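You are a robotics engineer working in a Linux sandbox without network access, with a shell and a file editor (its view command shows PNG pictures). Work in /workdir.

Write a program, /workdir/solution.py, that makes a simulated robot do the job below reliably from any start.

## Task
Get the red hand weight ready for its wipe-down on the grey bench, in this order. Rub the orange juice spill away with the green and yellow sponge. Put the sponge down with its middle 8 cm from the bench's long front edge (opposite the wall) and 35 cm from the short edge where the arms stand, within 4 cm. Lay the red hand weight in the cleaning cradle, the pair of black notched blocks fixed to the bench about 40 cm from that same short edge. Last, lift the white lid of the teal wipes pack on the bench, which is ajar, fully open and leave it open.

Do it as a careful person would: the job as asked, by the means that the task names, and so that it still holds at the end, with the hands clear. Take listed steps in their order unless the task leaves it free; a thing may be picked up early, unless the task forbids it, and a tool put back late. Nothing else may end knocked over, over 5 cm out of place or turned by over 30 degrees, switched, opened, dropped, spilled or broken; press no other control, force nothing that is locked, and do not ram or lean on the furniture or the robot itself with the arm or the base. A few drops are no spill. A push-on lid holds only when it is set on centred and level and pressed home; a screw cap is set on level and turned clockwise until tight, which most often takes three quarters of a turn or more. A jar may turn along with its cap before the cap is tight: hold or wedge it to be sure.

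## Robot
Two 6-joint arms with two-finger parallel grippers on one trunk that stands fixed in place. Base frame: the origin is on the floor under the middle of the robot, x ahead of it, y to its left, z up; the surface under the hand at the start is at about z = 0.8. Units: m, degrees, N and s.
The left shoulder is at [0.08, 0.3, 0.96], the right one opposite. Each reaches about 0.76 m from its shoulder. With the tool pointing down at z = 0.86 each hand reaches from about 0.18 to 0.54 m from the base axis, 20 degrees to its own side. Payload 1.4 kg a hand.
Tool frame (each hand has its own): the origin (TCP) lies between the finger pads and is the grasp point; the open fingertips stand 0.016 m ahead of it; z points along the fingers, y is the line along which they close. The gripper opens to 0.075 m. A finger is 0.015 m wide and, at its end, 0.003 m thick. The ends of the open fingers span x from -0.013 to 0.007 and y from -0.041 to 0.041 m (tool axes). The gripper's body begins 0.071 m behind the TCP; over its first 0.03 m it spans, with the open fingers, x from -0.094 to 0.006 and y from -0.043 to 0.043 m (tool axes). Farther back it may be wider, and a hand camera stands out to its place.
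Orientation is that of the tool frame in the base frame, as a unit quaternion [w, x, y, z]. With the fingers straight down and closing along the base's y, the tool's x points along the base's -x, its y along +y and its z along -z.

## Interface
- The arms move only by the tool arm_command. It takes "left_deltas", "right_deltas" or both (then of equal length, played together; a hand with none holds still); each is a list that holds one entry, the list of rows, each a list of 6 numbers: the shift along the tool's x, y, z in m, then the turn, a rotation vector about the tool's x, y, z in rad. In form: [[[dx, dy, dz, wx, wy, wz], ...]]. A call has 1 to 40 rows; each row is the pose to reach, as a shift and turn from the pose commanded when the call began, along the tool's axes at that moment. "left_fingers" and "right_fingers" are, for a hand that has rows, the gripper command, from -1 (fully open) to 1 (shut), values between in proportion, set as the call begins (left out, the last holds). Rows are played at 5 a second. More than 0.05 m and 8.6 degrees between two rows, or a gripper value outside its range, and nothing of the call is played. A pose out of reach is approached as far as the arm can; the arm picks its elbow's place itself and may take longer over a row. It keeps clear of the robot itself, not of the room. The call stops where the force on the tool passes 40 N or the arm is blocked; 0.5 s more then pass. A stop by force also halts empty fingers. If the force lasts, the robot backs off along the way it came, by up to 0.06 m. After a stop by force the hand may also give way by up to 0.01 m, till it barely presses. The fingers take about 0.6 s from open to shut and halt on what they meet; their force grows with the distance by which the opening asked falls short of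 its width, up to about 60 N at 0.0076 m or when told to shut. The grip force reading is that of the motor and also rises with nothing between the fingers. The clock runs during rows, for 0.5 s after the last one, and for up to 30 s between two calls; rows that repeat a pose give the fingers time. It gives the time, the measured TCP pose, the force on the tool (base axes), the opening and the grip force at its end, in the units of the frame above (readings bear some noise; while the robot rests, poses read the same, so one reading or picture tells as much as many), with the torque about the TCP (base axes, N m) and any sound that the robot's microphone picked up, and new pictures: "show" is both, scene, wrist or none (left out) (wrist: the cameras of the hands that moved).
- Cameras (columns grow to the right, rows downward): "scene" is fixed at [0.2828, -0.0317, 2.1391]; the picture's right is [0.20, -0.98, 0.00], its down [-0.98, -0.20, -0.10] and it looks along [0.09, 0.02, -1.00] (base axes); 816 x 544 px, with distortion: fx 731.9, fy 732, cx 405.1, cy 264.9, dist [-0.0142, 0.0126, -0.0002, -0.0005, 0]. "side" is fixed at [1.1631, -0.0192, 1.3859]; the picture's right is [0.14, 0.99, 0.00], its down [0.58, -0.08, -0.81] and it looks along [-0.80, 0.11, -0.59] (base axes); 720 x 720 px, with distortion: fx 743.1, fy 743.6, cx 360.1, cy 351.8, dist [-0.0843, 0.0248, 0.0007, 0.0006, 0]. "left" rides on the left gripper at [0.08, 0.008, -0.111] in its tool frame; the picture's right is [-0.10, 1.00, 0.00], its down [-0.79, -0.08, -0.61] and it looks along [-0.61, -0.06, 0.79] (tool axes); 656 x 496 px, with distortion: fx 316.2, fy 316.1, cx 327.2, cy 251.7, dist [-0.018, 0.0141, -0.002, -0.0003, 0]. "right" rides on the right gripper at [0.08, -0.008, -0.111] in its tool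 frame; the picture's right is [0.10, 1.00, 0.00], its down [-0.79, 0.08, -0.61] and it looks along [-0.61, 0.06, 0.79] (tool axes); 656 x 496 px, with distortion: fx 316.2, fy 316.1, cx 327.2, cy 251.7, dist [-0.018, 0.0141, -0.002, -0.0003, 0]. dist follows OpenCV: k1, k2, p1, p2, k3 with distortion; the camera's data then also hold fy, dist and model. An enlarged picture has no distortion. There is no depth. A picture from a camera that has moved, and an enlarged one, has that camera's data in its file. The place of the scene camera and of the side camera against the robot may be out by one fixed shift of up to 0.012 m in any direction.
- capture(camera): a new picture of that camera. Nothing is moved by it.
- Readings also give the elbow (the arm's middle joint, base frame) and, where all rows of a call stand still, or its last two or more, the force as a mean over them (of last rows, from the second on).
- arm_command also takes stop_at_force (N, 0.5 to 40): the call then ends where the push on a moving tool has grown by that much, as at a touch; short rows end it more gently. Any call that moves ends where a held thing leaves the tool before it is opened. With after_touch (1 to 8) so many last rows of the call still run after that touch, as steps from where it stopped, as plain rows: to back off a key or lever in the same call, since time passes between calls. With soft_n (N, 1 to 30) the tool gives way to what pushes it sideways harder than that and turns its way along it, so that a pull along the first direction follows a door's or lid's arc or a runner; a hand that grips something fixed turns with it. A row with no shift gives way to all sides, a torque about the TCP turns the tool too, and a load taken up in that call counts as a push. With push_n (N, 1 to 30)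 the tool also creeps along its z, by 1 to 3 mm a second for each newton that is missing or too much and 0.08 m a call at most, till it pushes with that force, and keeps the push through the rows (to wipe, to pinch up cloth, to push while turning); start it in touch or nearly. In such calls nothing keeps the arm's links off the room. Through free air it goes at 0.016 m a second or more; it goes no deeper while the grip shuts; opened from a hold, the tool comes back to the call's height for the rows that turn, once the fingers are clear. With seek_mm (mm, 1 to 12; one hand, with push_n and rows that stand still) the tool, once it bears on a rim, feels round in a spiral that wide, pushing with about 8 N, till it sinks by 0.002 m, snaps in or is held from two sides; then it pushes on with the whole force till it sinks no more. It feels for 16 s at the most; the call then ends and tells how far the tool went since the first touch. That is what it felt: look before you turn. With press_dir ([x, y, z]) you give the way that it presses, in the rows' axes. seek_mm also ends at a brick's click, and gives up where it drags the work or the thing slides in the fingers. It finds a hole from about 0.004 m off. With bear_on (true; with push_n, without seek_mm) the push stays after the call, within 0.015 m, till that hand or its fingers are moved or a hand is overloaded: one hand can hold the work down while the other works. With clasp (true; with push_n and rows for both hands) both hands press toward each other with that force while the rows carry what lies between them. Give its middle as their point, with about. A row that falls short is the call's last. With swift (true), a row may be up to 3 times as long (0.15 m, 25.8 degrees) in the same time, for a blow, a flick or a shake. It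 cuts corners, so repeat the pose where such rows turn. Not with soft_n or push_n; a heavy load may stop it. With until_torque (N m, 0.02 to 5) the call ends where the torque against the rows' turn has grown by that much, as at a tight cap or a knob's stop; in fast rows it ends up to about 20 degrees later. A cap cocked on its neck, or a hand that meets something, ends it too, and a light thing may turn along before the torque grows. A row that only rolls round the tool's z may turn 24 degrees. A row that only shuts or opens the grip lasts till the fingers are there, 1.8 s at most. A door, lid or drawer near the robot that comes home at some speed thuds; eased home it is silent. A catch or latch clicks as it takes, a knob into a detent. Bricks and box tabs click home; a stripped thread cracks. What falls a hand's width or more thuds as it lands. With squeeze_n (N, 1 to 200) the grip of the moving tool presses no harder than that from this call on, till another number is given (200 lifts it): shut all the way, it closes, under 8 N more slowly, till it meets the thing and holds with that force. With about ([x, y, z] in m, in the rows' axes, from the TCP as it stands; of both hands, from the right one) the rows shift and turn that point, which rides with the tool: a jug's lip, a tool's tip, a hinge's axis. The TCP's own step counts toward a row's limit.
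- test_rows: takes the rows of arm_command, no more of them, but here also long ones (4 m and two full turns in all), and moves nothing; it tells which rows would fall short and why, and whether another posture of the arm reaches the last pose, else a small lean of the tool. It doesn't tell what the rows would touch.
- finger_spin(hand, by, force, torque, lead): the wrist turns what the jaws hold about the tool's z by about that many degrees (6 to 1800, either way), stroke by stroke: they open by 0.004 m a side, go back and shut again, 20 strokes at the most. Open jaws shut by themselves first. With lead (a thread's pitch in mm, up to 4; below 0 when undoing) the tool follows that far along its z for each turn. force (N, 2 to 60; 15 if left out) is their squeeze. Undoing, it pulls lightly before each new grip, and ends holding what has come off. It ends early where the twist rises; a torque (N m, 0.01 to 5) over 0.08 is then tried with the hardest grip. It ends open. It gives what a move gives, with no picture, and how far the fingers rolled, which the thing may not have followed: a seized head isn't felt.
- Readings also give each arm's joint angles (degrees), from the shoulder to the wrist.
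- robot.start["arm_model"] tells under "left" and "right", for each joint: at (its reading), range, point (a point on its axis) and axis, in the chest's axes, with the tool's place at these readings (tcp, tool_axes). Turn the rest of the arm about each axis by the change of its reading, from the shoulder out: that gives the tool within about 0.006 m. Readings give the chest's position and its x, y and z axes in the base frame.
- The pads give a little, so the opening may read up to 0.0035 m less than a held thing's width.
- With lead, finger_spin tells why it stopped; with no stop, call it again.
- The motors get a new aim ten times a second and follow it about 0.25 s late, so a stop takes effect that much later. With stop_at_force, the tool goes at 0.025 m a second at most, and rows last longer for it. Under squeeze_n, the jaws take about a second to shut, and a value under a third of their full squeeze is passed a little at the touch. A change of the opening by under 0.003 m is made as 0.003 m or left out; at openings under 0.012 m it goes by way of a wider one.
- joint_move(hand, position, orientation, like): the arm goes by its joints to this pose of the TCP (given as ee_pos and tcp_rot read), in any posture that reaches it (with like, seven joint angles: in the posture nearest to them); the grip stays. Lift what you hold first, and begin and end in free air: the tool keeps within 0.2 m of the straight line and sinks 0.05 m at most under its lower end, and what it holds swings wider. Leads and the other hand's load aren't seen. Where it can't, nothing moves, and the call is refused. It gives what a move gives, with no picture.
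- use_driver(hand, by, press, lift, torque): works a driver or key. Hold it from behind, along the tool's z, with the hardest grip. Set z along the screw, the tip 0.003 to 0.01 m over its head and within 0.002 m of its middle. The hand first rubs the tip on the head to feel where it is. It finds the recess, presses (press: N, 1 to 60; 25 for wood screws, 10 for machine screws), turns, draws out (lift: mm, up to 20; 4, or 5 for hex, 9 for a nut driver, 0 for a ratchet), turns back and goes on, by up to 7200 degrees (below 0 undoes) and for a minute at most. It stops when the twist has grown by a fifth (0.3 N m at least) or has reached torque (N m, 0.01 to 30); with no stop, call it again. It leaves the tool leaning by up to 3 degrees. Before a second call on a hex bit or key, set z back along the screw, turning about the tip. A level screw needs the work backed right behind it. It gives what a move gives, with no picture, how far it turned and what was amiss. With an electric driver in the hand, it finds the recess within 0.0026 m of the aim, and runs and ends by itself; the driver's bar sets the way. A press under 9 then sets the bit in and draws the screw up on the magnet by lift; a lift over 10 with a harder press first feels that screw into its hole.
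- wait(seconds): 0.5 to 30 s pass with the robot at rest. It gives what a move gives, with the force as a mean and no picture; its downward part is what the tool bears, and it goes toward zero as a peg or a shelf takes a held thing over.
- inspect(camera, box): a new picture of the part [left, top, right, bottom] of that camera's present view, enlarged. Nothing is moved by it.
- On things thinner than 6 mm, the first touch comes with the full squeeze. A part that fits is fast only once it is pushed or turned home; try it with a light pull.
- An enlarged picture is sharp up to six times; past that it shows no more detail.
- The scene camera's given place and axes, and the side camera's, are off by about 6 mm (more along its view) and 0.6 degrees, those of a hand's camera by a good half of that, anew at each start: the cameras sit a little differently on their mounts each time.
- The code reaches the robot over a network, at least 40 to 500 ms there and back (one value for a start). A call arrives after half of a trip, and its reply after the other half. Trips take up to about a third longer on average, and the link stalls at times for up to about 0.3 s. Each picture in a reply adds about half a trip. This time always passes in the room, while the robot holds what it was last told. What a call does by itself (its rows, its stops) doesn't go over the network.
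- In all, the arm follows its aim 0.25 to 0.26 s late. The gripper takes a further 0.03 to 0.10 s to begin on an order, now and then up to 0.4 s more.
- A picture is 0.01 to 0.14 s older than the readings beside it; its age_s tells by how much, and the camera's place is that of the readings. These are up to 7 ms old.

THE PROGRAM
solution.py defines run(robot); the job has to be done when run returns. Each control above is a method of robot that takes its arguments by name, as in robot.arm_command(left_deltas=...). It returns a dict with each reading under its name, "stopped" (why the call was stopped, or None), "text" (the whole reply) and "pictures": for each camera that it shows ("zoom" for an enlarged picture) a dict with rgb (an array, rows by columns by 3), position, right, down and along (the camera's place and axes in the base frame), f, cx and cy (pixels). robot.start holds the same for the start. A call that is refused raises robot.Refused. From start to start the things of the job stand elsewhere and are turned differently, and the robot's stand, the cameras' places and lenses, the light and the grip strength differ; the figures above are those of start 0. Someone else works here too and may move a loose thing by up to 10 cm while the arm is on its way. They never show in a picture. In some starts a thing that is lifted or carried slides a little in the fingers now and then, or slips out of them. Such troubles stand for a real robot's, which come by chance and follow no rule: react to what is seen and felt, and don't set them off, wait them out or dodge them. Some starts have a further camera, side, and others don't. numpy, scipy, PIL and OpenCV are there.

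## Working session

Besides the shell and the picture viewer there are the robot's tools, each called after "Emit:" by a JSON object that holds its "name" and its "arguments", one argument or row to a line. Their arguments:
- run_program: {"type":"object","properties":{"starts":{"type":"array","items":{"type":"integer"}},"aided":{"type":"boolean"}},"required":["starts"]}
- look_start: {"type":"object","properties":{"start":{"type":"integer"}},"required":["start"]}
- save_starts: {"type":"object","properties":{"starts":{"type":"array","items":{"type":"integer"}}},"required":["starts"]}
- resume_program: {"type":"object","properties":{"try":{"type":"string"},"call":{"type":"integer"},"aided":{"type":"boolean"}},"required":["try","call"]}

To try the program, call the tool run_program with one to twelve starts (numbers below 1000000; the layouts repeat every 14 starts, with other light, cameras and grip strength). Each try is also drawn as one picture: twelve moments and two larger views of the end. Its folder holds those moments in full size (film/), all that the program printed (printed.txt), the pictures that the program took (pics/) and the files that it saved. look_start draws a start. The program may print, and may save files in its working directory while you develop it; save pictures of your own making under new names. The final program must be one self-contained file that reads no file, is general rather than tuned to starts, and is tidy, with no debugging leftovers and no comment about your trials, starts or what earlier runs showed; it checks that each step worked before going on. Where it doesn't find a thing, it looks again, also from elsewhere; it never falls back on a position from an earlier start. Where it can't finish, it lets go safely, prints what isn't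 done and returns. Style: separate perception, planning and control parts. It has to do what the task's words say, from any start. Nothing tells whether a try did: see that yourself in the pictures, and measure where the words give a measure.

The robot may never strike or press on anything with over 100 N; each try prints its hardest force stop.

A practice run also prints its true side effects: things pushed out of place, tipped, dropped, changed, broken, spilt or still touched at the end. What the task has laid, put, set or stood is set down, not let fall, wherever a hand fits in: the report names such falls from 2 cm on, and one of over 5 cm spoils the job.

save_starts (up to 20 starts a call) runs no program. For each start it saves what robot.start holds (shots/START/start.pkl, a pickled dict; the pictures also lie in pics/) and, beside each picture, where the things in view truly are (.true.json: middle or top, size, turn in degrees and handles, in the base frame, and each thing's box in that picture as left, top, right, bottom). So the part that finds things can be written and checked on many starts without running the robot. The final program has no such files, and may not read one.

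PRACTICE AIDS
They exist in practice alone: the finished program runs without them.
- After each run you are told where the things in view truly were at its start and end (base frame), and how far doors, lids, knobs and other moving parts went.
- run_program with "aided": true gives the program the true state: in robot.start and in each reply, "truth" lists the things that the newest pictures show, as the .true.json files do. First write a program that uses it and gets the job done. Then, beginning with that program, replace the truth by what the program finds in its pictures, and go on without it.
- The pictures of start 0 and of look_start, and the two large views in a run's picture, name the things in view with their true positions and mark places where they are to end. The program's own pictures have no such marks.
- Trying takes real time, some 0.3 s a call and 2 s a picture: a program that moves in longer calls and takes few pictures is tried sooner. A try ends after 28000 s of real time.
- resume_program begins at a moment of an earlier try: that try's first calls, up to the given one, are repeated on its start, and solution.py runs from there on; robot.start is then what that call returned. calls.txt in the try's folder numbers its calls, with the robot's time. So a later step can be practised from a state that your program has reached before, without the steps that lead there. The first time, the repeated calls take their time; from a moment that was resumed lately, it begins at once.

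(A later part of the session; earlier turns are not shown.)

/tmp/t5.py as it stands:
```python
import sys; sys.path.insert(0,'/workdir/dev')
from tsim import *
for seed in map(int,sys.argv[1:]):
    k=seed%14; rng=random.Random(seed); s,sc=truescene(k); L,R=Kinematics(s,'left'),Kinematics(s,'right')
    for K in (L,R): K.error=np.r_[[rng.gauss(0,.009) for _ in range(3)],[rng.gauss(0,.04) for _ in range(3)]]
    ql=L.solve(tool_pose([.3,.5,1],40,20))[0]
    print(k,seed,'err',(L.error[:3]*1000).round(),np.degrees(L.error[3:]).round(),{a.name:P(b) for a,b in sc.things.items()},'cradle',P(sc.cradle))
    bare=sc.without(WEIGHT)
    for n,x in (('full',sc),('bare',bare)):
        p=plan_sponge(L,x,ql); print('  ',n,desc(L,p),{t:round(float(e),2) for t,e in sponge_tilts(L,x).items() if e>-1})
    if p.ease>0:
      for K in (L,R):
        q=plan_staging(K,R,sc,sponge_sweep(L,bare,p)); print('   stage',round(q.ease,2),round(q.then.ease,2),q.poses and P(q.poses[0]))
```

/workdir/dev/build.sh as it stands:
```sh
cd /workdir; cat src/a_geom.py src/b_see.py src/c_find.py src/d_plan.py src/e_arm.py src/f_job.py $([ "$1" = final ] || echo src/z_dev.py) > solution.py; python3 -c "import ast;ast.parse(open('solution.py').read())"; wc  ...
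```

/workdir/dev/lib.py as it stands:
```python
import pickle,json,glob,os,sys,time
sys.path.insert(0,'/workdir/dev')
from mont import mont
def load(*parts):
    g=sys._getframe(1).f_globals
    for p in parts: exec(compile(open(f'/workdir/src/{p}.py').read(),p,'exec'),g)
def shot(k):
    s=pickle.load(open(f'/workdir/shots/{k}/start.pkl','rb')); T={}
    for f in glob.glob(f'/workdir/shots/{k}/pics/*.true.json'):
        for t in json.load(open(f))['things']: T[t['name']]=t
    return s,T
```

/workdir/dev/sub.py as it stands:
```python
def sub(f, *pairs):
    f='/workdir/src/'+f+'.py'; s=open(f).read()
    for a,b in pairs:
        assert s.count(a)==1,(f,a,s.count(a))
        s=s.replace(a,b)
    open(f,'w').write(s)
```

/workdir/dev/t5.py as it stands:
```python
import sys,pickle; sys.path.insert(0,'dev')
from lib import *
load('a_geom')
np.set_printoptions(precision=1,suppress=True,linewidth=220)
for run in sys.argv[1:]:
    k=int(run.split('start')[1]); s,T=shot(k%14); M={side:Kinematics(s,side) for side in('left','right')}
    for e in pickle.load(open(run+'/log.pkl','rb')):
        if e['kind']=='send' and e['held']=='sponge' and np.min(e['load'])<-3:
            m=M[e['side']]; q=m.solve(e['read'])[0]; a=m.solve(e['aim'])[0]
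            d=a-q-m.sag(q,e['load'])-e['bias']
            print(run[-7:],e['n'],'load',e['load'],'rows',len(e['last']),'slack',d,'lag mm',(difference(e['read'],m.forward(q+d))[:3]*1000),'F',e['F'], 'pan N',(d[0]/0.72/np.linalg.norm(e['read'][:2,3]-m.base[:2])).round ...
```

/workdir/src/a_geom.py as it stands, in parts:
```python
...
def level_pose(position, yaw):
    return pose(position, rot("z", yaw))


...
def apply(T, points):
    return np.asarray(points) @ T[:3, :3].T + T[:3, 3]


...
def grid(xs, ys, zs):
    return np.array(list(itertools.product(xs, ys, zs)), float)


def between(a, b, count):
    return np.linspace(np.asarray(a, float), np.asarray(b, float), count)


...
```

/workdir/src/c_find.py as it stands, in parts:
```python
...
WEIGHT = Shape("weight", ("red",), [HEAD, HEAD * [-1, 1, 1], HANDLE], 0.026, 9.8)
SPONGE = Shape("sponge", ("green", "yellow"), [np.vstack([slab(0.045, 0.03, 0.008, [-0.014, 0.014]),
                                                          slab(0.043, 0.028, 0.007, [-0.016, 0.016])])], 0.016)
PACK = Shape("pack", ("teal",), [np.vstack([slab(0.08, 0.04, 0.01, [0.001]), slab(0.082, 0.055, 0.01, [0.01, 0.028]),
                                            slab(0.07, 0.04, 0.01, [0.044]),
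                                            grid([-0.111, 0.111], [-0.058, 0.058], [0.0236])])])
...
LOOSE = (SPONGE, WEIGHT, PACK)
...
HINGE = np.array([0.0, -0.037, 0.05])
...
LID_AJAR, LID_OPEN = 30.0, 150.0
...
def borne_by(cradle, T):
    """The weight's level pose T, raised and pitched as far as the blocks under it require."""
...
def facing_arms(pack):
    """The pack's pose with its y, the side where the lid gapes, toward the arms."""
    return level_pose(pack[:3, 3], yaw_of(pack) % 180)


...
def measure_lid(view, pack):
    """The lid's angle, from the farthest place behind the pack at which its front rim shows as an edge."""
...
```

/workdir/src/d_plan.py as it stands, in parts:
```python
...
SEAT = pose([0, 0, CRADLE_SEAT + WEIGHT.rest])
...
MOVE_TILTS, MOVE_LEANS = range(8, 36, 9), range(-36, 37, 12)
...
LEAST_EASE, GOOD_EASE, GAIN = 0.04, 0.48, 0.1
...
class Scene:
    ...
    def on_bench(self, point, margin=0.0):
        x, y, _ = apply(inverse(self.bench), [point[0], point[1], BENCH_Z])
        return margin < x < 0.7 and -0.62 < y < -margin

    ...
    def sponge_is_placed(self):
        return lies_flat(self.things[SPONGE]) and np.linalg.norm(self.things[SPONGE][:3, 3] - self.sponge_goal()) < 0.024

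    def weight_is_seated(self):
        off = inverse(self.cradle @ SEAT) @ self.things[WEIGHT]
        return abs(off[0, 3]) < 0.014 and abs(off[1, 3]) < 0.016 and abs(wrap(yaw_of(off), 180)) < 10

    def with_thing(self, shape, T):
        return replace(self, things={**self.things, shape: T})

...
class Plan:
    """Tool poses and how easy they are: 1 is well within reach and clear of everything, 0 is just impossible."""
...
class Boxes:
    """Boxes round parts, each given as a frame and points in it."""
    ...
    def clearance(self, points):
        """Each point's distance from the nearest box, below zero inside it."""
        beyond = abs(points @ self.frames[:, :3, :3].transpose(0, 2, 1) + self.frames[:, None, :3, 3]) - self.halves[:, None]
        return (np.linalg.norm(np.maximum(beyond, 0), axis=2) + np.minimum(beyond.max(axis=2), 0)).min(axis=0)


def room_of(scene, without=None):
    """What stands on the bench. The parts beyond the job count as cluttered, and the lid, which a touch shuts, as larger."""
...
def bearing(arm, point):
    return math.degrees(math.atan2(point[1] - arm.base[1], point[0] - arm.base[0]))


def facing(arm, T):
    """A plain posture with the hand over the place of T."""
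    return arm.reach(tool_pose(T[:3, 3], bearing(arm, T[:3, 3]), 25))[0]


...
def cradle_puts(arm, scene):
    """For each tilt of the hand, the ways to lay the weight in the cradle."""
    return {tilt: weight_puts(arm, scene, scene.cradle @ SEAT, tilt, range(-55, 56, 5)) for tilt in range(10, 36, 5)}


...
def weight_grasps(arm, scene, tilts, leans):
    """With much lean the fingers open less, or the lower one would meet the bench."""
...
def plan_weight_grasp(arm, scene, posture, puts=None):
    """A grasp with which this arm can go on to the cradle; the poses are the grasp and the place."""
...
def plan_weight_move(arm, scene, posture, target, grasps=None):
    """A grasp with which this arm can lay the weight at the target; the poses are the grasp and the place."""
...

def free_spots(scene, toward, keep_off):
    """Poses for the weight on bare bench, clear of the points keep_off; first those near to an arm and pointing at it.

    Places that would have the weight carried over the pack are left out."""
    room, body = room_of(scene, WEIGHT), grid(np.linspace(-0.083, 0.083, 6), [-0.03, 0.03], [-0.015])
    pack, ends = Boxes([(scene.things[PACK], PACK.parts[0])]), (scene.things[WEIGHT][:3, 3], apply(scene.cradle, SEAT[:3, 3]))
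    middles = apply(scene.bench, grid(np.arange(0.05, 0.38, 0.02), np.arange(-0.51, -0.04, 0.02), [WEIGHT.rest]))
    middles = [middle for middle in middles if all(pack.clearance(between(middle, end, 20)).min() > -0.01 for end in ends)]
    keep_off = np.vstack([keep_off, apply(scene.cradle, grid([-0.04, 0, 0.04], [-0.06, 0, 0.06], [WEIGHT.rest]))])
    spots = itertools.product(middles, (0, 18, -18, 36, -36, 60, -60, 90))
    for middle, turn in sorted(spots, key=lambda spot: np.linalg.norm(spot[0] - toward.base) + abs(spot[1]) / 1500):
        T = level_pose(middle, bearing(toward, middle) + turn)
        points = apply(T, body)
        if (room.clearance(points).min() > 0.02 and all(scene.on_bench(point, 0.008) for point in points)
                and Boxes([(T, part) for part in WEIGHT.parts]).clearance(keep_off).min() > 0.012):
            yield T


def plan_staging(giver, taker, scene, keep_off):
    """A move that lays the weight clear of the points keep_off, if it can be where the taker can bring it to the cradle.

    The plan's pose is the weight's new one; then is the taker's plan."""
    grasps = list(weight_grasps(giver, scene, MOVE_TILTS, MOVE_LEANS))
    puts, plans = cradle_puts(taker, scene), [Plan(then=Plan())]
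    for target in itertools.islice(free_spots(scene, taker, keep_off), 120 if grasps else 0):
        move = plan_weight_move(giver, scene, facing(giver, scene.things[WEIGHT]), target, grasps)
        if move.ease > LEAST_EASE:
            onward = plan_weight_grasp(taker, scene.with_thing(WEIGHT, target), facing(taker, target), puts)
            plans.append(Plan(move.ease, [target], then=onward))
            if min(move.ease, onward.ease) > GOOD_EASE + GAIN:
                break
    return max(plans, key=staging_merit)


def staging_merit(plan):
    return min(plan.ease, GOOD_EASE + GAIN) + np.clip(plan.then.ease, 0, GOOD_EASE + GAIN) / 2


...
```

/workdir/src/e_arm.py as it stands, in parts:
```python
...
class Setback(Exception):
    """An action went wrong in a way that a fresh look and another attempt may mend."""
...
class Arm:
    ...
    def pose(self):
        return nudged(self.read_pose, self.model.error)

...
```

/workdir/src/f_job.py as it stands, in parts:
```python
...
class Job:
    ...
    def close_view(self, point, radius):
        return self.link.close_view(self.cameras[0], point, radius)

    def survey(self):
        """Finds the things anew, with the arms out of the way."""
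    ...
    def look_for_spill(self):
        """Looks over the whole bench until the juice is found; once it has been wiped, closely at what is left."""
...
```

View /tmp/a.png

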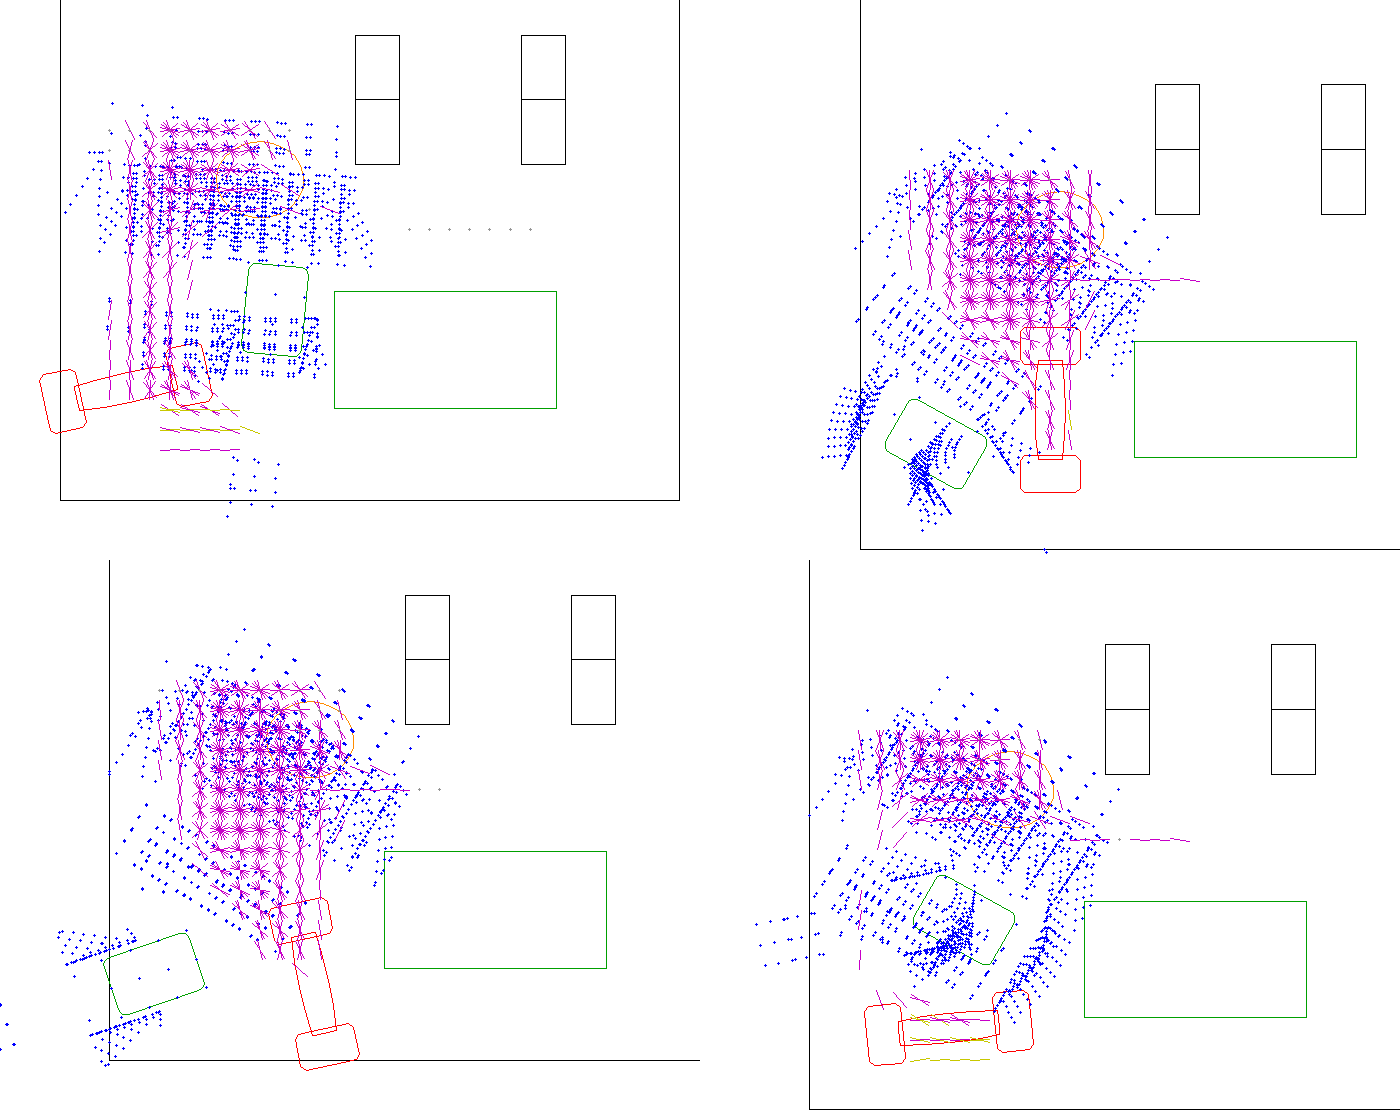

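```bash
cd /workdir/dev; python3 - <<'E'
s=open('../src/d_plan.py').read()
a=s.index('def free_spots'); b=s.index('def staging_merit')
s=s[:a]+'''def free_spots(scene, toward, keep_off):
    """Poses for the weight on bare bench, as plans whose ease tells how well they clear the points keep_off.

    Of equally clear ones, those near to an arm and pointing at it come first; none has the weight carried over the pack."""
    room, body = room_of(scene, WEIGHT), grid(np.linspace(-0.083, 0.083, 6), [-0.03, 0.03], [-0.015])
    pack, ends = Boxes([(scene.things[PACK], PACK.parts[0])]), (scene.things[WEIGHT][:3, 3], apply(scene.cradle, SEAT[:3, 3]))
    middles = apply(scene.bench, grid(np.arange(0.05, 0.38, 0.02), np.arange(-0.51, -0.04, 0.02), [WEIGHT.rest]))
    middles = [middle for middle in middles if all(pack.clearance(between(middle, end, 20)).min() > -0.01 for end in ends)]
    cradle = apply(scene.cradle, grid([-0.04, 0, 0.04], [-0.06, 0, 0.06], [WEIGHT.rest]))
    keep_off, spots = np.vstack([keep_off[keep_off[:, 2] < BENCH_Z + 0.07], cradle]), []
    for middle, turn in sorted(itertools.product(middles, (0, 18, -18, 36, -36, 60, -60, 90)),
                               key=lambda spot: np.linalg.norm(spot[0] - toward.base) + abs(spot[1]) / 1500):
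        T = level_pose(middle, bearing(toward, middle) + turn)
        points = apply(T, body)
        if room.clearance(points).min() > 0.02 and all(scene.on_bench(point, 0.008) for point in points):
            spots.append(Plan(min(Boxes([(T, part) for part in WEIGHT.parts]).clearance(keep_off).min() / 0.02, 0.6), [T]))
    return sorted((spot for spot in spots if spot.ease > LEAST_EASE), key=lambda spot: -spot.ease)


def plan_staging(giver, taker, scene, keep_off):
    """A move that lays the weight clear of the points keep_off, if it can be where the taker can bring it to the cradle.

    The plan's pose is the weight's new one; then is the taker's plan."""
    grasps = list(weight_grasps(giver, scene, MOVE_TILTS, MOVE_LEANS))
    puts, plans = cradle_puts(taker, scene), [Plan(then=Plan())]
    for spot in free_spots(scene, taker, keep_off)[:120] if grasps else ():
        target = spot.poses[0]
        move = plan_weight_move(giver, scene, facing(giver, scene.things[WEIGHT]), target, grasps)
        if move.ease > LEAST_EASE:
            onward = plan_weight_grasp(taker, scene.with_thing(WEIGHT, target), facing(taker, target), puts)
            plans.append(Plan(min(move.ease, spot.ease), [target], then=onward))
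            if min(move.ease, onward.ease) > GOOD_EASE + GAIN:
                break
    return max(plans, key=staging_merit)


'''+s[b:]
open('../src/d_plan.py','w').write(s)
E
time python3 /tmp/t5.py 11 53 95 67 25 65 37 79 12 40 68 175 35 | grep -v "^   bare\|^   full.*xxx"
```

```text
11 11 err [-11.   3.   9.] [-1. -3. -0.] {'weight': '[0.44 0.27] -78', 'sponge': '[0.52 0.12] -5', 'pack': '[ 0.48 -0.04] 90'} cradle [ 0.73 -0.06] 90
   full none {40: -0.02, 45: -0.0, 50: -0.0}
   stage 0.24 0.71 [0.4  0.15] 71
   stage 0.24 0.71 [0.4  0.15] 71
11 53 err [-14. -13. -14.] [ 1.  3. -1.] {'weight': '[0.44 0.27] -78', 'sponge': '[0.52 0.12] -5', 'pack': '[ 0.48 -0.04] 90'} cradle [ 0.73 -0.06] 90
   full 0.27 q[-21  32 102   9 -10 -14] tilt 35 {35: 0.38, 40: -0.01, 45: -0.0, 50: -0.0}
   stage 0.42 0.57 [0.42 0.17] 89
   stage -inf -inf ()
11 95 err [  1. -11.  11.] [-0.  1. -0.] {'weight': '[0.44 0.27] -78', 'sponge': '[0.52 0.12] -5', 'pack': '[ 0.48 -0.04] 90'} cradle [ 0.73 -0.06] 90
   full 0.28 q[-21  33 107   4  -6  -8] tilt 35 {30: 0.22, 35: 0.47, 40: -0.01, 45: -0.0, 50: -0.0}
   stage 0.47 0.57 [0.42 0.19] 90
   stage -inf -inf ()
11 67 err [14.  7.  9.] [-0.  2. -1.] {'weight': '[0.44 0.27] -78', 'sponge': '[0.52 0.12] -5', 'pack': '[ 0.48 -0.04] 90'} cradle [ 0.73 -0.06] 90
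   full 0.39 q[-25  35 101  14 -11 -17] tilt 30 {30: 0.53, 35: 0.47, 40: -0.01, 45: 0.04, 50: 0.44}
   stage 0.57 0.48 [0.42 0.19] 90
   stage -inf -inf ()
11 25 err [-15.  14.   3.] [-1.  2. -2.] {'weight': '[0.44 0.27] -78', 'sponge': '[0.52 0.12] -5', 'pack': '[ 0.48 -0.04] 90'} cradle [ 0.73 -0.06] 90
   full 0.27 q[-26  37  98  10 -15 -18] tilt 35 {35: 0.33, 40: -0.02, 45: -0.0, 50: -0.0}
   stage 0.6 0.57 [0.42 0.17] 89
   stage 0.19 0.67 [0.4  0.15] 71
9 65 err [-6.  4.  5.] [-2. -3. -1.] {'weight': '[0.42 0.05] 180', 'sponge': '[0.39 0.16] 61', 'pack': '[ 0.43 -0.14] 90'} cradle [ 0.68 -0.16] 90
   full 0.20 q[ -37   35  100   56  -39 -102] tilt 40 {35: 0.16, 40: 0.23, 45: 0.22, 50: 0.09}
   stage -inf -inf ()
   stage -inf -inf ()
9 37 err [ -2.  -4. -13.] [-3.  1. -2.] {'weight': '[0.42 0.05] 180', 'sponge': '[0.39 0.16] 61', 'pack': '[ 0.43 -0.14] 90'} cradle [ 0.68 -0.16] 90
   full 0.25 q[-38  28 108  50 -43 -97] tilt 40 {30: 0.16, 35: 0.24, 40: 0.38, 45: 0.22, 50: 0.11}
   stage -inf -inf ()
   stage -inf -inf ()
9 79 err [5. 7. 4.] [ 1. -0. -1.] {'weight': '[0.42 0.05] 180', 'sponge': '[0.39 0.16] 61', 'pack': '[ 0.43 -0.14] 90'} cradle [ 0.68 -0.16] 90
   full 0.26 q[-33  27 109  47 -28 -96] tilt 30 {30: 0.3, 35: 0.26, 40: 0.38, 45: 0.22, 50: 0.14}
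   stage 0.23 0.78 [0.41 0.03] 7
   stage 0.23 0.78 [0.41 0.03] 7
12 12 err [-13.   2.  -3.] [-1.  2.  0.] {'weight': '[0.41 0.09] 12', 'sponge': '[0.42 0.25] -71', 'pack': '[ 0.48 -0.1 ] 90'} cradle [ 0.73 -0.11] 90
   full 0.33 q[  7  22 121  24  43  74] tilt 45 {35: 0.04, 40: -0.14, 45: 0.38, 50: 0.33}
   stage -inf -inf ()
   stage -inf -inf ()
12 40 err [-18.   5.   7.] [ 0.  3. -1.] {'weight': '[0.41 0.09] 12', 'sponge': '[0.42 0.25] -71', 'pack': '[ 0.48 -0.1 ] 90'} cradle [ 0.73 -0.11] 90
   full 0.33 q[  7  23 122  19  44  72] tilt 45 {35: 0.08, 40: 0.01, 45: 0.38, 50: 0.33}
   stage -inf -inf ()
   stage -inf -inf ()
12 68 err [ -1. -21.  -0.] [-5.  2.  2.] {'weight': '[0.41 0.09] 12', 'sponge': '[0.42 0.25] -71', 'pack': '[ 0.48 -0.1 ] 90'} cradle [ 0.73 -0.11] 90
   full 0.34 q[ 13  22 122  28  45  84] tilt 50 {35: 0.26, 40: 0.18, 45: 0.38, 50: 0.41}
   stage -inf -inf ()
   stage -inf -inf ()
7 175 err [ -3.   1. -14.] [-2. -7. -0.] {'weight': '[0.36 0.15] -84', 'sponge': '[0.47 0.14] 61', 'pack': '[ 0.43 -0.1 ] 90'} cradle [ 0.68 -0.11] 90
   full 0.26 q[-31  41  82  56 -33 -93] tilt 36 {35: 0.38, 40: 0.54, 45: 0.69, 50: 0.8}
   stage 0.6 0.8 [0.37 0.18] 57
   stage 0.57 0.76 [0.33 0.12] 93
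7 35 err [-14.  -5.  -0.] [-5. -1.  6.] {'weight': '[0.36 0.15] -84', 'sponge': '[0.47 0.14] 61', 'pack': '[ 0.43 -0.1 ] 90'} cradle [ 0.68 -0.11] 90
   full 0.40 q[-31  44  81  51 -38 -77] tilt 35 {30: 0.22, 35: 0.64, 40: 0.66, 45: 0.69, 50: 0.84}
   stage 0.6 0.8 [0.37 0.18] 57
   stage 0.59 0.8 [0.37 0.18] 57
real	1m11.904s
user	1m11.924s
sys	0m0.142s
```

```bash
cd /workdir/dev; grep -n "^PACK\|^WEIGHT\|^SPONGE\|^CRADLE" -A3 ../src/*.py | head -50; python3 - <<'E'
s=open('../src/d_plan.py').read()
a=s.index('def free_spots'); b=s.index('def plan_staging')
s=s[:a]+'''def free_spots(scene, toward, keep_off):
    """Poses for the weight on bare bench, as plans: the easier, the clearer of the points keep_off and the less behind the pack.

    Of equally easy ones, those near to an arm and pointing at it come first."""
    room, body = room_of(scene, WEIGHT), grid(np.linspace(-0.083, 0.083, 6), [-0.03, 0.03], [-0.015])
    over_pack = Boxes([(scene.things[PACK] @ pose([0, 0, -0.1]), PACK.parts[0] * [1, 1, 6])])
    ends = scene.things[WEIGHT][:3, 3], apply(scene.cradle, SEAT[:3, 3])
    cradle = apply(scene.cradle, grid([-0.04, 0, 0.04], [-0.06, 0, 0.06], [WEIGHT.rest]))
    keep_off, spots = np.vstack([keep_off[keep_off[:, 2] < BENCH_Z + 0.07], cradle]), []
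    middles = apply(scene.bench, grid(np.arange(0.05, 0.38, 0.015), np.arange(-0.51, -0.04, 0.015), [WEIGHT.rest]))
    for middle, turn in sorted(itertools.product(middles, (0, 18, -18, 36, -36, 60, -60, 90)),
                               key=lambda spot: np.linalg.norm(spot[0] - toward.base) + abs(spot[1]) / 1500):
        T = level_pose(middle, bearing(toward, middle) + turn)
        points = apply(T, body)
        if room.clearance(points).min() > 0.02 and all(scene.on_bench(point, 0.008) for point in points):
            gap = Boxes([(T, part) for part in WEIGHT.parts]).clearance(keep_off).min()
            crossing = -min(over_pack.clearance(between(middle, end, 20)).min() for end in ends)
            spots.append(Plan(min(0.6, 50 * gap, 0.68 - 8 * crossing), [T]))
    return sorted((spot for spot in spots if spot.ease > LEAST_EASE), key=lambda spot: -spot.ease)


'''+s[b:]
open('../src/d_plan.py','w').write(s)
E
time python3 /tmp/t5.py 11 53 95 67 25 65 37 79 12 40 68 175 35 | grep -v "^   bare\|^   full.*xxx"
```

```text
../src/c_find.py:33:WEIGHT = Shape("weight", ("red",), [HEAD, HEAD * [-1, 1, 1], HANDLE], 0.026, 9.8)
../src/c_find.py:34:SPONGE = Shape("sponge", ("green", "yellow"), [np.vstack([slab(0.045, 0.03, 0.008, [-0.014, 0.014]),
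../src/c_find.py-35-                                                          slab(0.043, 0.028, 0.007, [-0.016, 0.016])])], 0.016)
../src/c_find.py:36:PACK = Shape("pack", ("teal",), [np.vstack([slab(0.08, 0.04, 0.01, [0.001]), slab(0.082, 0.055, 0.01, [0.01, 0.028]),
../src/c_find.py-37-                                            slab(0.07, 0.04, 0.01, [0.044]),
../src/c_find.py-38-                                            grid([-0.111, 0.111], [-0.058, 0.058], [0.0236])])])
../src/c_find.py-39-NOTCH = np.array([(0, 0), (0.014, 0.004), (0.051, 0.024), (0.065, 0.019), (0.065, 0)])
--
../src/c_find.py:41:CRADLE = Shape("cradle", ("black",), [RAMP * [a, b, 1] for a in (1, -1) for b in (1, -1)]
../src/c_find.py-42-               + [grid([0.061 * a, 0.105 * a], [-0.065, 0.065], [0, 0.004]) for a in (1, -1)])
../src/c_find.py-43-LOOSE = (SPONGE, WEIGHT, PACK)
../src/c_find.py:44:SPONGE_ON_EDGE = pose([0, 0, 0.033], rot("x", 90))
../src/c_find.py:45:CRADLE_SEAT = 0.004
../src/c_find.py-46-HINGE = np.array([0.0, -0.037, 0.05])
../src/c_find.py-47-LID = grid([-0.055, 0.055], [0, 0.083], [-0.002, 0.008])
../src/c_find.py-48-LID_FRONT = np.array([between((0.016 * side, 0.073, 0.003), (0.038 * side, 0.073, 0.003), 12) for side in (1, -1)])
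--
../src/d_plan.py:5:SPONGE_GOAL = np.array([0.35, -0.08, SPONGE.rest])
../src/d_plan.py-6-SEAT = pose([0, 0, CRADLE_SEAT + WEIGHT.rest])
../src/d_plan.py-7-OPEN, AROUND_HANDLE, OFF_HANDLE, ON_SPONGE, SHUT = 0.075, 0.06, 0.044, 0.038, 0.0
../src/d_plan.py:8:SPONGE_TOP = grid(np.linspace(-0.045, 0.045, 4), [-0.03, 0, 0.03], [0.004])
../src/d_plan.py-9-MOVE_TILTS, MOVE_LEANS = range(8, 36, 9), range(-36, 37, 12)
../src/d_plan.py-10-HOVER = 0.045
../src/d_plan.py-11-LEAST_EASE, GOOD_EASE, GAIN = 0.04, 0.48, 0.1
11 11 err [-11.   3.   9.] [-1. -3. -0.] {'weight': '[0.44 0.27] -78', 'sponge': '[0.52 0.12] -5', 'pack': '[ 0.48 -0.04] 90'} cradle [ 0.73 -0.06] 90
   full none {40: -0.02, 45: -0.0, 50: -0.0}
   stage 0.6 0.62 [0.41 0.18] 90
   stage 0.3 0.59 [0.41 0.24] 93
11 53 err [-14. -13. -14.] [ 1.  3. -1.] {'weight': '[0.44 0.27] -78', 'sponge': '[0.52 0.12] -5', 'pack': '[ 0.48 -0.04] 90'} cradle [ 0.73 -0.06] 90
   full 0.27 q[-21  32 102   9 -10 -14] tilt 35 {35: 0.38, 40: -0.01, 45: -0.0, 50: -0.0}
   stage 0.54 0.6 [0.41 0.18] 90
   stage -inf -inf ()
11 95 err [  1. -11.  11.] [-0.  1. -0.] {'weight': '[0.44 0.27] -78', 'sponge': '[0.52 0.12] -5', 'pack': '[ 0.48 -0.04] 90'} cradle [ 0.73 -0.06] 90
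   full 0.28 q[-21  33 107   4  -6  -8] tilt 35 {30: 0.22, 35: 0.47, 40: -0.01, 45: -0.0, 50: -0.0}
   stage 0.6 0.6 [0.41 0.18] 90
   stage -inf -inf ()
11 67 err [14.  7.  9.] [-0.  2. -1.] {'weight': '[0.44 0.27] -78', 'sponge': '[0.52 0.12] -5', 'pack': '[ 0.48 -0.04] 90'} cradle [ 0.73 -0.06] 90
   full 0.39 q[-25  35 101  14 -11 -17] tilt 30 {30: 0.53, 35: 0.47, 40: -0.01, 45: 0.04, 50: 0.44}
   stage 0.6 0.51 [0.41 0.18] 90
   stage -inf -inf ()
11 25 err [-15.  14.   3.] [-1.  2. -2.] {'weight': '[0.44 0.27] -78', 'sponge': '[0.52 0.12] -5', 'pack': '[ 0.48 -0.04] 90'} cradle [ 0.73 -0.06] 90
   full 0.27 q[-26  37  98  10 -15 -18] tilt 35 {35: 0.33, 40: -0.02, 45: -0.0, 50: -0.0}
   stage 0.54 0.6 [0.41 0.18] 90
   stage 0.19 0.6 [0.41 0.19] 90
9 65 err [-6.  4.  5.] [-2. -3. -1.] {'weight': '[0.42 0.05] 180', 'sponge': '[0.39 0.16] 61', 'pack': '[ 0.43 -0.14] 90'} cradle [ 0.68 -0.16] 90
   full 0.20 q[ -37   35  100   56  -39 -102] tilt 40 {35: 0.16, 40: 0.23, 45: 0.22, 50: 0.09}
   stage 0.07 0.75 [0.4  0.03] 8
   stage 0.53 0.54 [ 0.55 -0.26] 95
9 37 err [ -2.  -4. -13.] [-3.  1. -2.] {'weight': '[0.42 0.05] 180', 'sponge': '[0.39 0.16] 61', 'pack': '[ 0.43 -0.14] 90'} cradle [ 0.68 -0.16] 90
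   full 0.25 q[-38  28 108  50 -43 -97] tilt 40 {30: 0.16, 35: 0.24, 40: 0.38, 45: 0.22, 50: 0.11}
   stage 0.07 0.75 [0.4  0.03] 8
   stage 0.53 0.54 [ 0.55 -0.26] 95
9 79 err [5. 7. 4.] [ 1. -0. -1.] {'weight': '[0.42 0.05] 180', 'sponge': '[0.39 0.16] 61', 'pack': '[ 0.43 -0.14] 90'} cradle [ 0.68 -0.16] 90
   full 0.26 q[-33  27 109  47 -28 -96] tilt 30 {30: 0.3, 35: 0.26, 40: 0.38, 45: 0.22, 50: 0.14}
   stage 0.33 0.8 [0.4  0.05] -15
   stage 0.59 0.61 [ 0.55 -0.21] 70
12 12 err [-13.   2.  -3.] [-1.  2.  0.] {'weight': '[0.41 0.09] 12', 'sponge': '[0.42 0.25] -71', 'pack': '[ 0.48 -0.1 ] 90'} cradle [ 0.73 -0.11] 90
   full 0.33 q[  7  22 121  24  43  74] tilt 45 {35: 0.04, 40: -0.14, 45: 0.38, 50: 0.33}
   stage -inf -inf ()
   stage 0.31 0.27 [ 0.6  -0.19] 101
12 40 err [-18.   5.   7.] [ 0.  3. -1.] {'weight': '[0.41 0.09] 12', 'sponge': '[0.42 0.25] -71', 'pack': '[ 0.48 -0.1 ] 90'} cradle [ 0.73 -0.11] 90
   full 0.33 q[  7  23 122  19  44  72] tilt 45 {35: 0.08, 40: 0.01, 45: 0.38, 50: 0.33}
   stage -inf -inf ()
   stage 0.36 0.59 [ 0.6  -0.17] 73
12 68 err [ -1. -21.  -0.] [-5.  2.  2.] {'weight': '[0.41 0.09] 12', 'sponge': '[0.42 0.25] -71', 'pack': '[ 0.48 -0.1 ] 90'} cradle [ 0.73 -0.11] 90
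   full 0.34 q[ 13  22 122  28  45  84] tilt 50 {35: 0.26, 40: 0.18, 45: 0.38, 50: 0.41}
   stage -inf -inf ()
   stage 0.36 0.46 [ 0.6  -0.17] 73
7 175 err [ -3.   1. -14.] [-2. -7. -0.] {'weight': '[0.36 0.15] -84', 'sponge': '[0.47 0.14] 61', 'pack': '[ 0.43 -0.1 ] 90'} cradle [ 0.68 -0.11] 90
   full 0.26 q[-31  41  82  56 -33 -93] tilt 36 {35: 0.38, 40: 0.54, 45: 0.69, 50: 0.8}
   stage 0.6 0.8 [0.34 0.13] 74
   stage 0.6 0.8 [0.34 0.13] 74
7 35 err [-14.  -5.  -0.] [-5. -1.  6.] {'weight': '[0.36 0.15] -84', 'sponge': '[0.47 0.14] 61', 'pack': '[ 0.43 -0.1 ] 90'} cradle [ 0.68 -0.11] 90
   full 0.40 q[-31  44  81  51 -38 -77] tilt 35 {30: 0.22, 35: 0.64, 40: 0.66, 45: 0.69, 50: 0.84}
   stage 0.6 0.8 [0.34 0.13] 74
   stage 0.6 0.8 [0.34 0.13] 74
real	1m28.612s
user	1m28.672s
sys	0m0.105s
```

```bash
cd /workdir/dev; python3 - <<'E'
from sub import sub
sub('f_job',
('''        """Finds the things anew, with the arms out of the way."""''','''        """Finds the things anew, with the arms out of the way, and gives those that can't be found."""'''),
('''                    things[shape] = T
            if len(things) == len(LOOSE):
                self.scene.things = {**things, PACK: facing_arms(things[PACK]), WEIGHT: borne_by(self.scene.cradle, things[WEIGHT])}
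                return
        raise Setback("not found: " + ", ".join(shape.name for shape in LOOSE if shape not in things))
''','''                    things[shape] = facing_arms(T) if shape is PACK else borne_by(self.scene.cradle, T) if shape is WEIGHT else T
            if len(things) == len(LOOSE):
                break
        if self.scene is None:
            raise Setback("not found: the bench with its cradle")
        self.scene.things = things
        return [shape for shape in LOOSE if shape not in things]
'''),
('''        self.survey()
        self.look_for_spill()
        scene = self.scene
        if self.lid_lifted:
            scene.lid = measure_lid(self.close_view(apply(scene.things[PACK], HINGE), 0.11), scene.things[PACK])
        done = [not len(scene.spill), scene.sponge_is_placed() and self.fallen is not SPONGE,
                scene.weight_is_seated() and self.fallen is not WEIGHT, scene.lid > LID_OPEN - 5]
        self.to_do = [step for step, is_done in zip(self.steps, done) if not is_done]
''','''        lost, scene = self.survey(), self.scene
        if not lost:
            self.look_for_spill()
        if self.lid_lifted and PACK not in lost:
            scene.lid = measure_lid(self.close_view(apply(scene.things[PACK], HINGE), 0.11), scene.things[PACK])
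        doubtful = [*lost, self.fallen]
        done = [self.wipes and not len(scene.spill), SPONGE not in doubtful and scene.sponge_is_placed(),
                WEIGHT not in doubtful and scene.weight_is_seated(), scene.lid > LID_OPEN - 5]
        self.to_do = [step for step, is_done in zip(self.steps, done) if not is_done]
        if lost:
            raise Setback("not found: " + ", ".join(shape.name for shape in lost))
'''))
sub('d_plan',
('''    for middle, turn in sorted(itertools.product(middles, (0, 18, -18, 36, -36, 60, -60, 90)),''',
'''    for middle, turn in sorted(itertools.product(middles[room.clearance(middles) > 0.03], (0, 18, -18, 36, -36, 60, -60, 90)),'''),
('''all(scene.on_bench(point, 0.008) for point in points)''','''all(scene.on_bench(corner, 0.008) for corner in points[[0, 1, -2, -1]])'''))
E
sed -n 1,32p ../src/c_find.py;  WHEN="" OMP_NUM_THREADS=1 timeout 560 python3 taudit.py 100 170 > /tmp/aud.txt; sort -t'|' -k2,2n /tmp/aud.txt | cut -c1-150
```

```text
# ---------------------------------------------------------------- perception: the things of the job

def ring(x, radius, corners):
    angles = np.arange(corners) * 2 * np.pi / corners
    return np.c_[np.full(corners, x), radius * np.cos(angles), radius * np.sin(angles)]


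def slab(half_x, half_y, radius, heights):
    """Outlines of a rounded rectangle, in order, at each of the heights."""
    angles = np.radians([quarter + step for quarter in (0, 90, 180, 270) for step in (1, 23, 45, 67, 89)])
    way = np.c_[np.cos(angles), np.sin(angles)]
    flat = np.sign(way) * [half_x - radius, half_y - radius] + radius * way
    return np.vstack([np.c_[flat, np.full(len(flat), z)] for z in heights])


@dataclass(frozen=True, eq=False)
class Shape:
    """A thing's colours, its convex parts (x is its long way), its origin's height over the bench and its weight."""
    name: str
    colours: tuple
    parts: list
    rest: float = 0.0
    newtons: float = 0.0

    def at(self, T):
        return [apply(T, part) for part in self.parts]


HEAD = np.vstack([ring(0.046, 0.0255, 6), ring(0.0505, 0.03, 6), ring(0.078, 0.03, 6), ring(0.0826, 0.0255, 6)])
HANDLE = np.vstack([ring(x, 0.015 - 1.2 * x * x, 12) for x in (-0.05, -0.025, 0, 0.025, 0.05)])
ok | 0 #112  | sponge 0.62/14 | wipe 0.79/17 | weight 0.77/20 | lid 1.00/124
ok | 0 #126  | stage 0.89/49 | sponge 0.59/56 | wipe 0.83/22 | weight 0.73/20 | lid 1.00/124
ok | 0 #140  | sponge 0.72/25 | wipe 0.83/23 | weight 0.62/20 | lid 1.00/124
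ok | 0 #154  | sponge 0.62/14 | wipe 0.79/17 | weight 0.62/20 | lid 1.00/124
ok | 0 #168  | sponge 0.69/14 | wipe 0.79/17 | weight 0.62/20 | lid 1.00/124
ok | 1 #113  | sponge 0.76/63 | wipe 0.83/24 | weight 0.73/20 | lid 1.00/124
ok | 1 #127  | sponge 0.88/63 | wipe 0.97/27 | weight 0.73/20 | lid 1.00/124
ok | 1 #141  | sponge 0.76/63 | wipe 0.83/24 | weight 0.78/20 | lid 1.00/124
ok | 1 #155  | sponge 0.70/63 | wipe 0.77/24 | weight 0.73/20 | lid 1.00/124
ok | 1 #169  | sponge 0.76/63 | wipe 0.83/24 | weight 0.73/20 | lid 1.00/124
ok | 2 #100  | stage 0.94/72 | sponge 0.73/117 | wipe 0.84/16 | weight 0.72/20 | lid 1.00/124
ok | 2 #114  | stage 0.94/72 | sponge 0.71/118 | wipe 0.83/15 | weight 0.69/20 | lid 1.00/124
ok | 2 #128  | stage 0.94/72 | sponge 0.84/117 | wipe 0.96/16 | weight 0.65/17 | lid 1.00/124
ok | 2 #142  | stage 0.93/72 | sponge 0.48/107 | wipe 0.69/27 | weight 0.69/20 | lid 1.00/124
ok | 2 #156  | stage 0.93/72 | sponge 0.64/113 | wipe 0.82/15 | weight 0.69/20 | lid 1.00/124
ok | 3 #101  | stage 0.87/43 | sponge 0.82/66 | wipe 0.92/16 | weight 0.78/20 | lid 1.00/124
ok | 3 #115  | sponge 0.68/47 | wipe 0.75/21 | weight 0.78/20 | lid 1.00/124
ok | 3 #129  | sponge 0.76/47 | wipe 0.83/21 | weight 0.78/20 | lid 1.00/124
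ok | 3 #143  | sponge 0.76/47 | wipe 0.83/21 | weight 0.78/20 | lid 1.00/124
ok | 3 #157  | sponge 0.63/47 | wipe 0.69/27 | weight 0.78/20 | lid 1.00/124
ok | 4 #102  | sponge 0.49/18 | wipe 0.60/14 | weight 0.73/20 | lid 1.00/124
ok | 4 #116  | stage 0.87/60 | sponge 0.81/55 | wipe 0.92/16 | weight 0.73/20 | lid 1.00/124
ok | 4 #130  | stage 0.86/60 | sponge 0.81/55 | wipe 0.92/16 | weight 0.78/20 | lid 1.00/124
ok | 4 #144  | stage 0.86/60 | sponge 0.81/55 | wipe 0.92/16 | weight 0.73/20 | lid 1.00/124
ok | 4 #158  | stage 0.87/60 | sponge 0.74/55 | wipe 0.83/24 | weight 0.78/20 | lid 1.00/124
ok | 5 #103  | stage 0.91/86 | sponge 0.82/127 | wipe 0.97/23 | weight 0.59/15 | lid 0.84/125
ok | 5 #117  | stage 0.90/45 | sponge 0.55/110 | wipe 0.70/26 | weight 0.65/17 | lid 1.00/124
ok | 5 #131  | stage 0.89/56 | sponge 0.54/94 | wipe 0.70/25 | weight 0.63/15 | lid 1.00/124
ok | 5 #145  | stage 0.92/86 | sponge 0.82/127 | wipe 0.97/23 | weight 0.61/15 | lid 1.00/124
ok | 5 #159  | stage 0.90/74 | sponge 0.55/93 | wipe 0.70/31 | weight 0.64/17 | lid 1.00/124
ok | 6 #104  | turn 0.52/20 | sponge 0.59/174 | wipe 0.69/22 | weight 0.63/12 | lid 1.00/124
ok | 6 #118  | turn 0.48/20 | sponge 0.53/182 | wipe 0.69/22 | weight 0.60/10 | lid 1.00/124
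ok | 6 #132  | turn 0.33/33 | stage 0.91/58 | sponge 0.54/58 | wipe 0.78/15 | weight 0.73/20 | lid 1.00/124
ok | 6 #146  | turn 0.43/20 | stage 0.91/58 | sponge 0.57/146 | wipe 0.83/15 | weight 0.66/26 | lid 1.00/124
ok | 6 #160  | turn 0.48/20 | sponge 0.53/182 | wipe 0.69/22 | weight 0.60/10 | lid 1.00/124
ok | 7 #105  | stage 0.94/29 | turn 0.73/12 | sponge 0.80/20 | wipe 0.92/16 | weight 0.78/20 | lid 1.00/124
ok | 7 #119  | sponge 0.50/15 | wipe 0.83/25 | weight 0.72/18 | lid 1.00/124
ok | 7 #133  | stage 0.94/29 | turn 0.74/21 | sponge 0.81/18 | wipe 0.98/18 | weight 0.78/20 | lid 1.00/124
ok | 7 #147  | stage 0.94/29 | turn 0.73/12 | sponge 0.80/20 | wipe 0.92/16 | weight 0.78/20 | lid 1.00/124
ok | 7 #161  | stage 0.94/29 | turn 0.73/12 | sponge 0.80/20 | wipe 0.92/16 | weight 0.84/29 | lid 1.00/124
ok | 8 #106  | stage 0.93/52 | sponge 0.79/29 | wipe 0.94/19 | weight 0.69/20 | lid 1.00/124
ok | 8 #120  | stage 0.93/52 | sponge 0.60/29 | wipe 0.70/30 | weight 0.73/15 | lid 1.00/124
ok | 8 #134  | stage 0.93/52 | sponge 0.68/29 | wipe 0.80/15 | weight 0.73/15 | lid 1.00/124
ok | 8 #148  | stage 0.93/52 | sponge 0.60/29 | wipe 0.70/30 | weight 0.70/20 | lid 1.00/124
ok | 8 #162  | stage 0.93/52 | sponge 0.84/29 | wipe 0.98/19 | weight 0.70/20 | lid 1.00/124
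ok | 9 #107  | stage 0.86/18 | turn 0.77/166 | sponge 0.84/92 | wipe 0.98/22 | weight 0.53/10 | lid 1.00/124
ok | 9 #121  | stage 0.87/13 | turn 0.78/166 | sponge 0.86/97 | wipe 0.98/23 | weight 0.54/9 | lid 1.00/124
ok | 9 #135  | stage 0.87/13 | sponge 0.49/81 | wipe 0.81/23 | weight 0.54/9 | lid 1.00/124
ok | 9 #149  | sponge 0.41/14 | wipe 0.47/14 | weight 0.85/20 | lid 1.00/124
ok | 9 #163  | stage 0.76/18 | turn 0.77/166 | sponge 0.84/92 | wipe 0.98/22 | weight 0.61/10 | lid 1.00/124
ok | 10 #108  | stage 0.93/86 | turn 0.69/33 | sponge 0.75/165 | wipe 0.97/23 | weight 0.61/17 | lid 1.00/124
ok | 10 #122  | stage 0.93/86 | turn 0.36/15 | sponge 0.49/156 | wipe 0.71/16 | weight 0.63/15 | lid 1.00/124
ok | 10 #136  | stage 0.87/88 | turn 0.32/15 | sponge 0.49/143 | wipe 0.71/16 | weight 0.61/17 | lid 1.00/124
ok | 10 #150  | stage 0.92/86 | turn 0.61/33 | sponge 0.67/156 | wipe 0.97/23 | weight 0.63/20 | lid 1.00/124
ok | 10 #164  | stage 0.93/86 | turn 0.63/33 | sponge 0.69/165 | wipe 0.97/23 | weight 0.61/17 | lid 1.00/124
ok | 11 #109  | stage 0.88/40 | sponge 0.47/7 | wipe 0.64/18 | weight 0.58/14 | lid 0.88/124
ok | 11 #123  | stage 0.93/36 | sponge 0.55/11 | wipe 0.84/14 | weight 0.58/14 | lid 0.93/124
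ok | 11 #137  | stage 0.93/36 | sponge 0.48/12 | wipe 0.69/30 | weight 0.59/14 | lid 1.00/124
ok | 11 #151  | stage 0.93/36 | sponge 0.47/12 | wipe 0.69/30 | weight 0.56/15 | lid 0.84/125
ok | 11 #165  | stage 0.93/38 | sponge 0.51/11 | wipe 0.96/20 | weight 0.56/15 | lid 1.00/124
ok | 12 #110  | sponge 0.33/129 | wipe 0.38/8 | weight 0.70/17 | lid 1.00/124
ok | 12 #124  | sponge 0.33/129 | wipe 0.38/8 | weight 0.70/18 | lid 1.00/124
ok | 12 #138  | sponge 0.48/133 | wipe 0.57/6 | weight 0.72/15 | lid 1.00/124
ok | 12 #152  | sponge 0.70/133 | wipe 0.82/23 | weight 0.66/18 | lid 1.00/124
ok | 12 #166  | sponge 0.66/133 | wipe 0.78/23 | weight 0.69/17 | lid 1.00/124
ok | 13 #111  | sponge 0.71/122 | wipe 0.82/24 | weight 0.72/20 | lid 1.00/124
ok | 13 #125  | sponge 0.71/122 | wipe 0.82/24 | weight 0.72/20 | lid 1.00/124
ok | 13 #139  | sponge 0.77/122 | wipe 0.89/21 | weight 0.72/20 | lid 1.00/124
ok | 13 #153  | sponge 0.72/125 | wipe 0.82/24 | weight 0.72/20 | lid 1.00/124
ok | 13 #167  | sponge 0.71/122 | wipe 0.82/24 | weight 0.72/20 | lid 1.00/124
```

```bash
cd /workdir; sh dev/build.sh
```

```text
1628 solution.py
```

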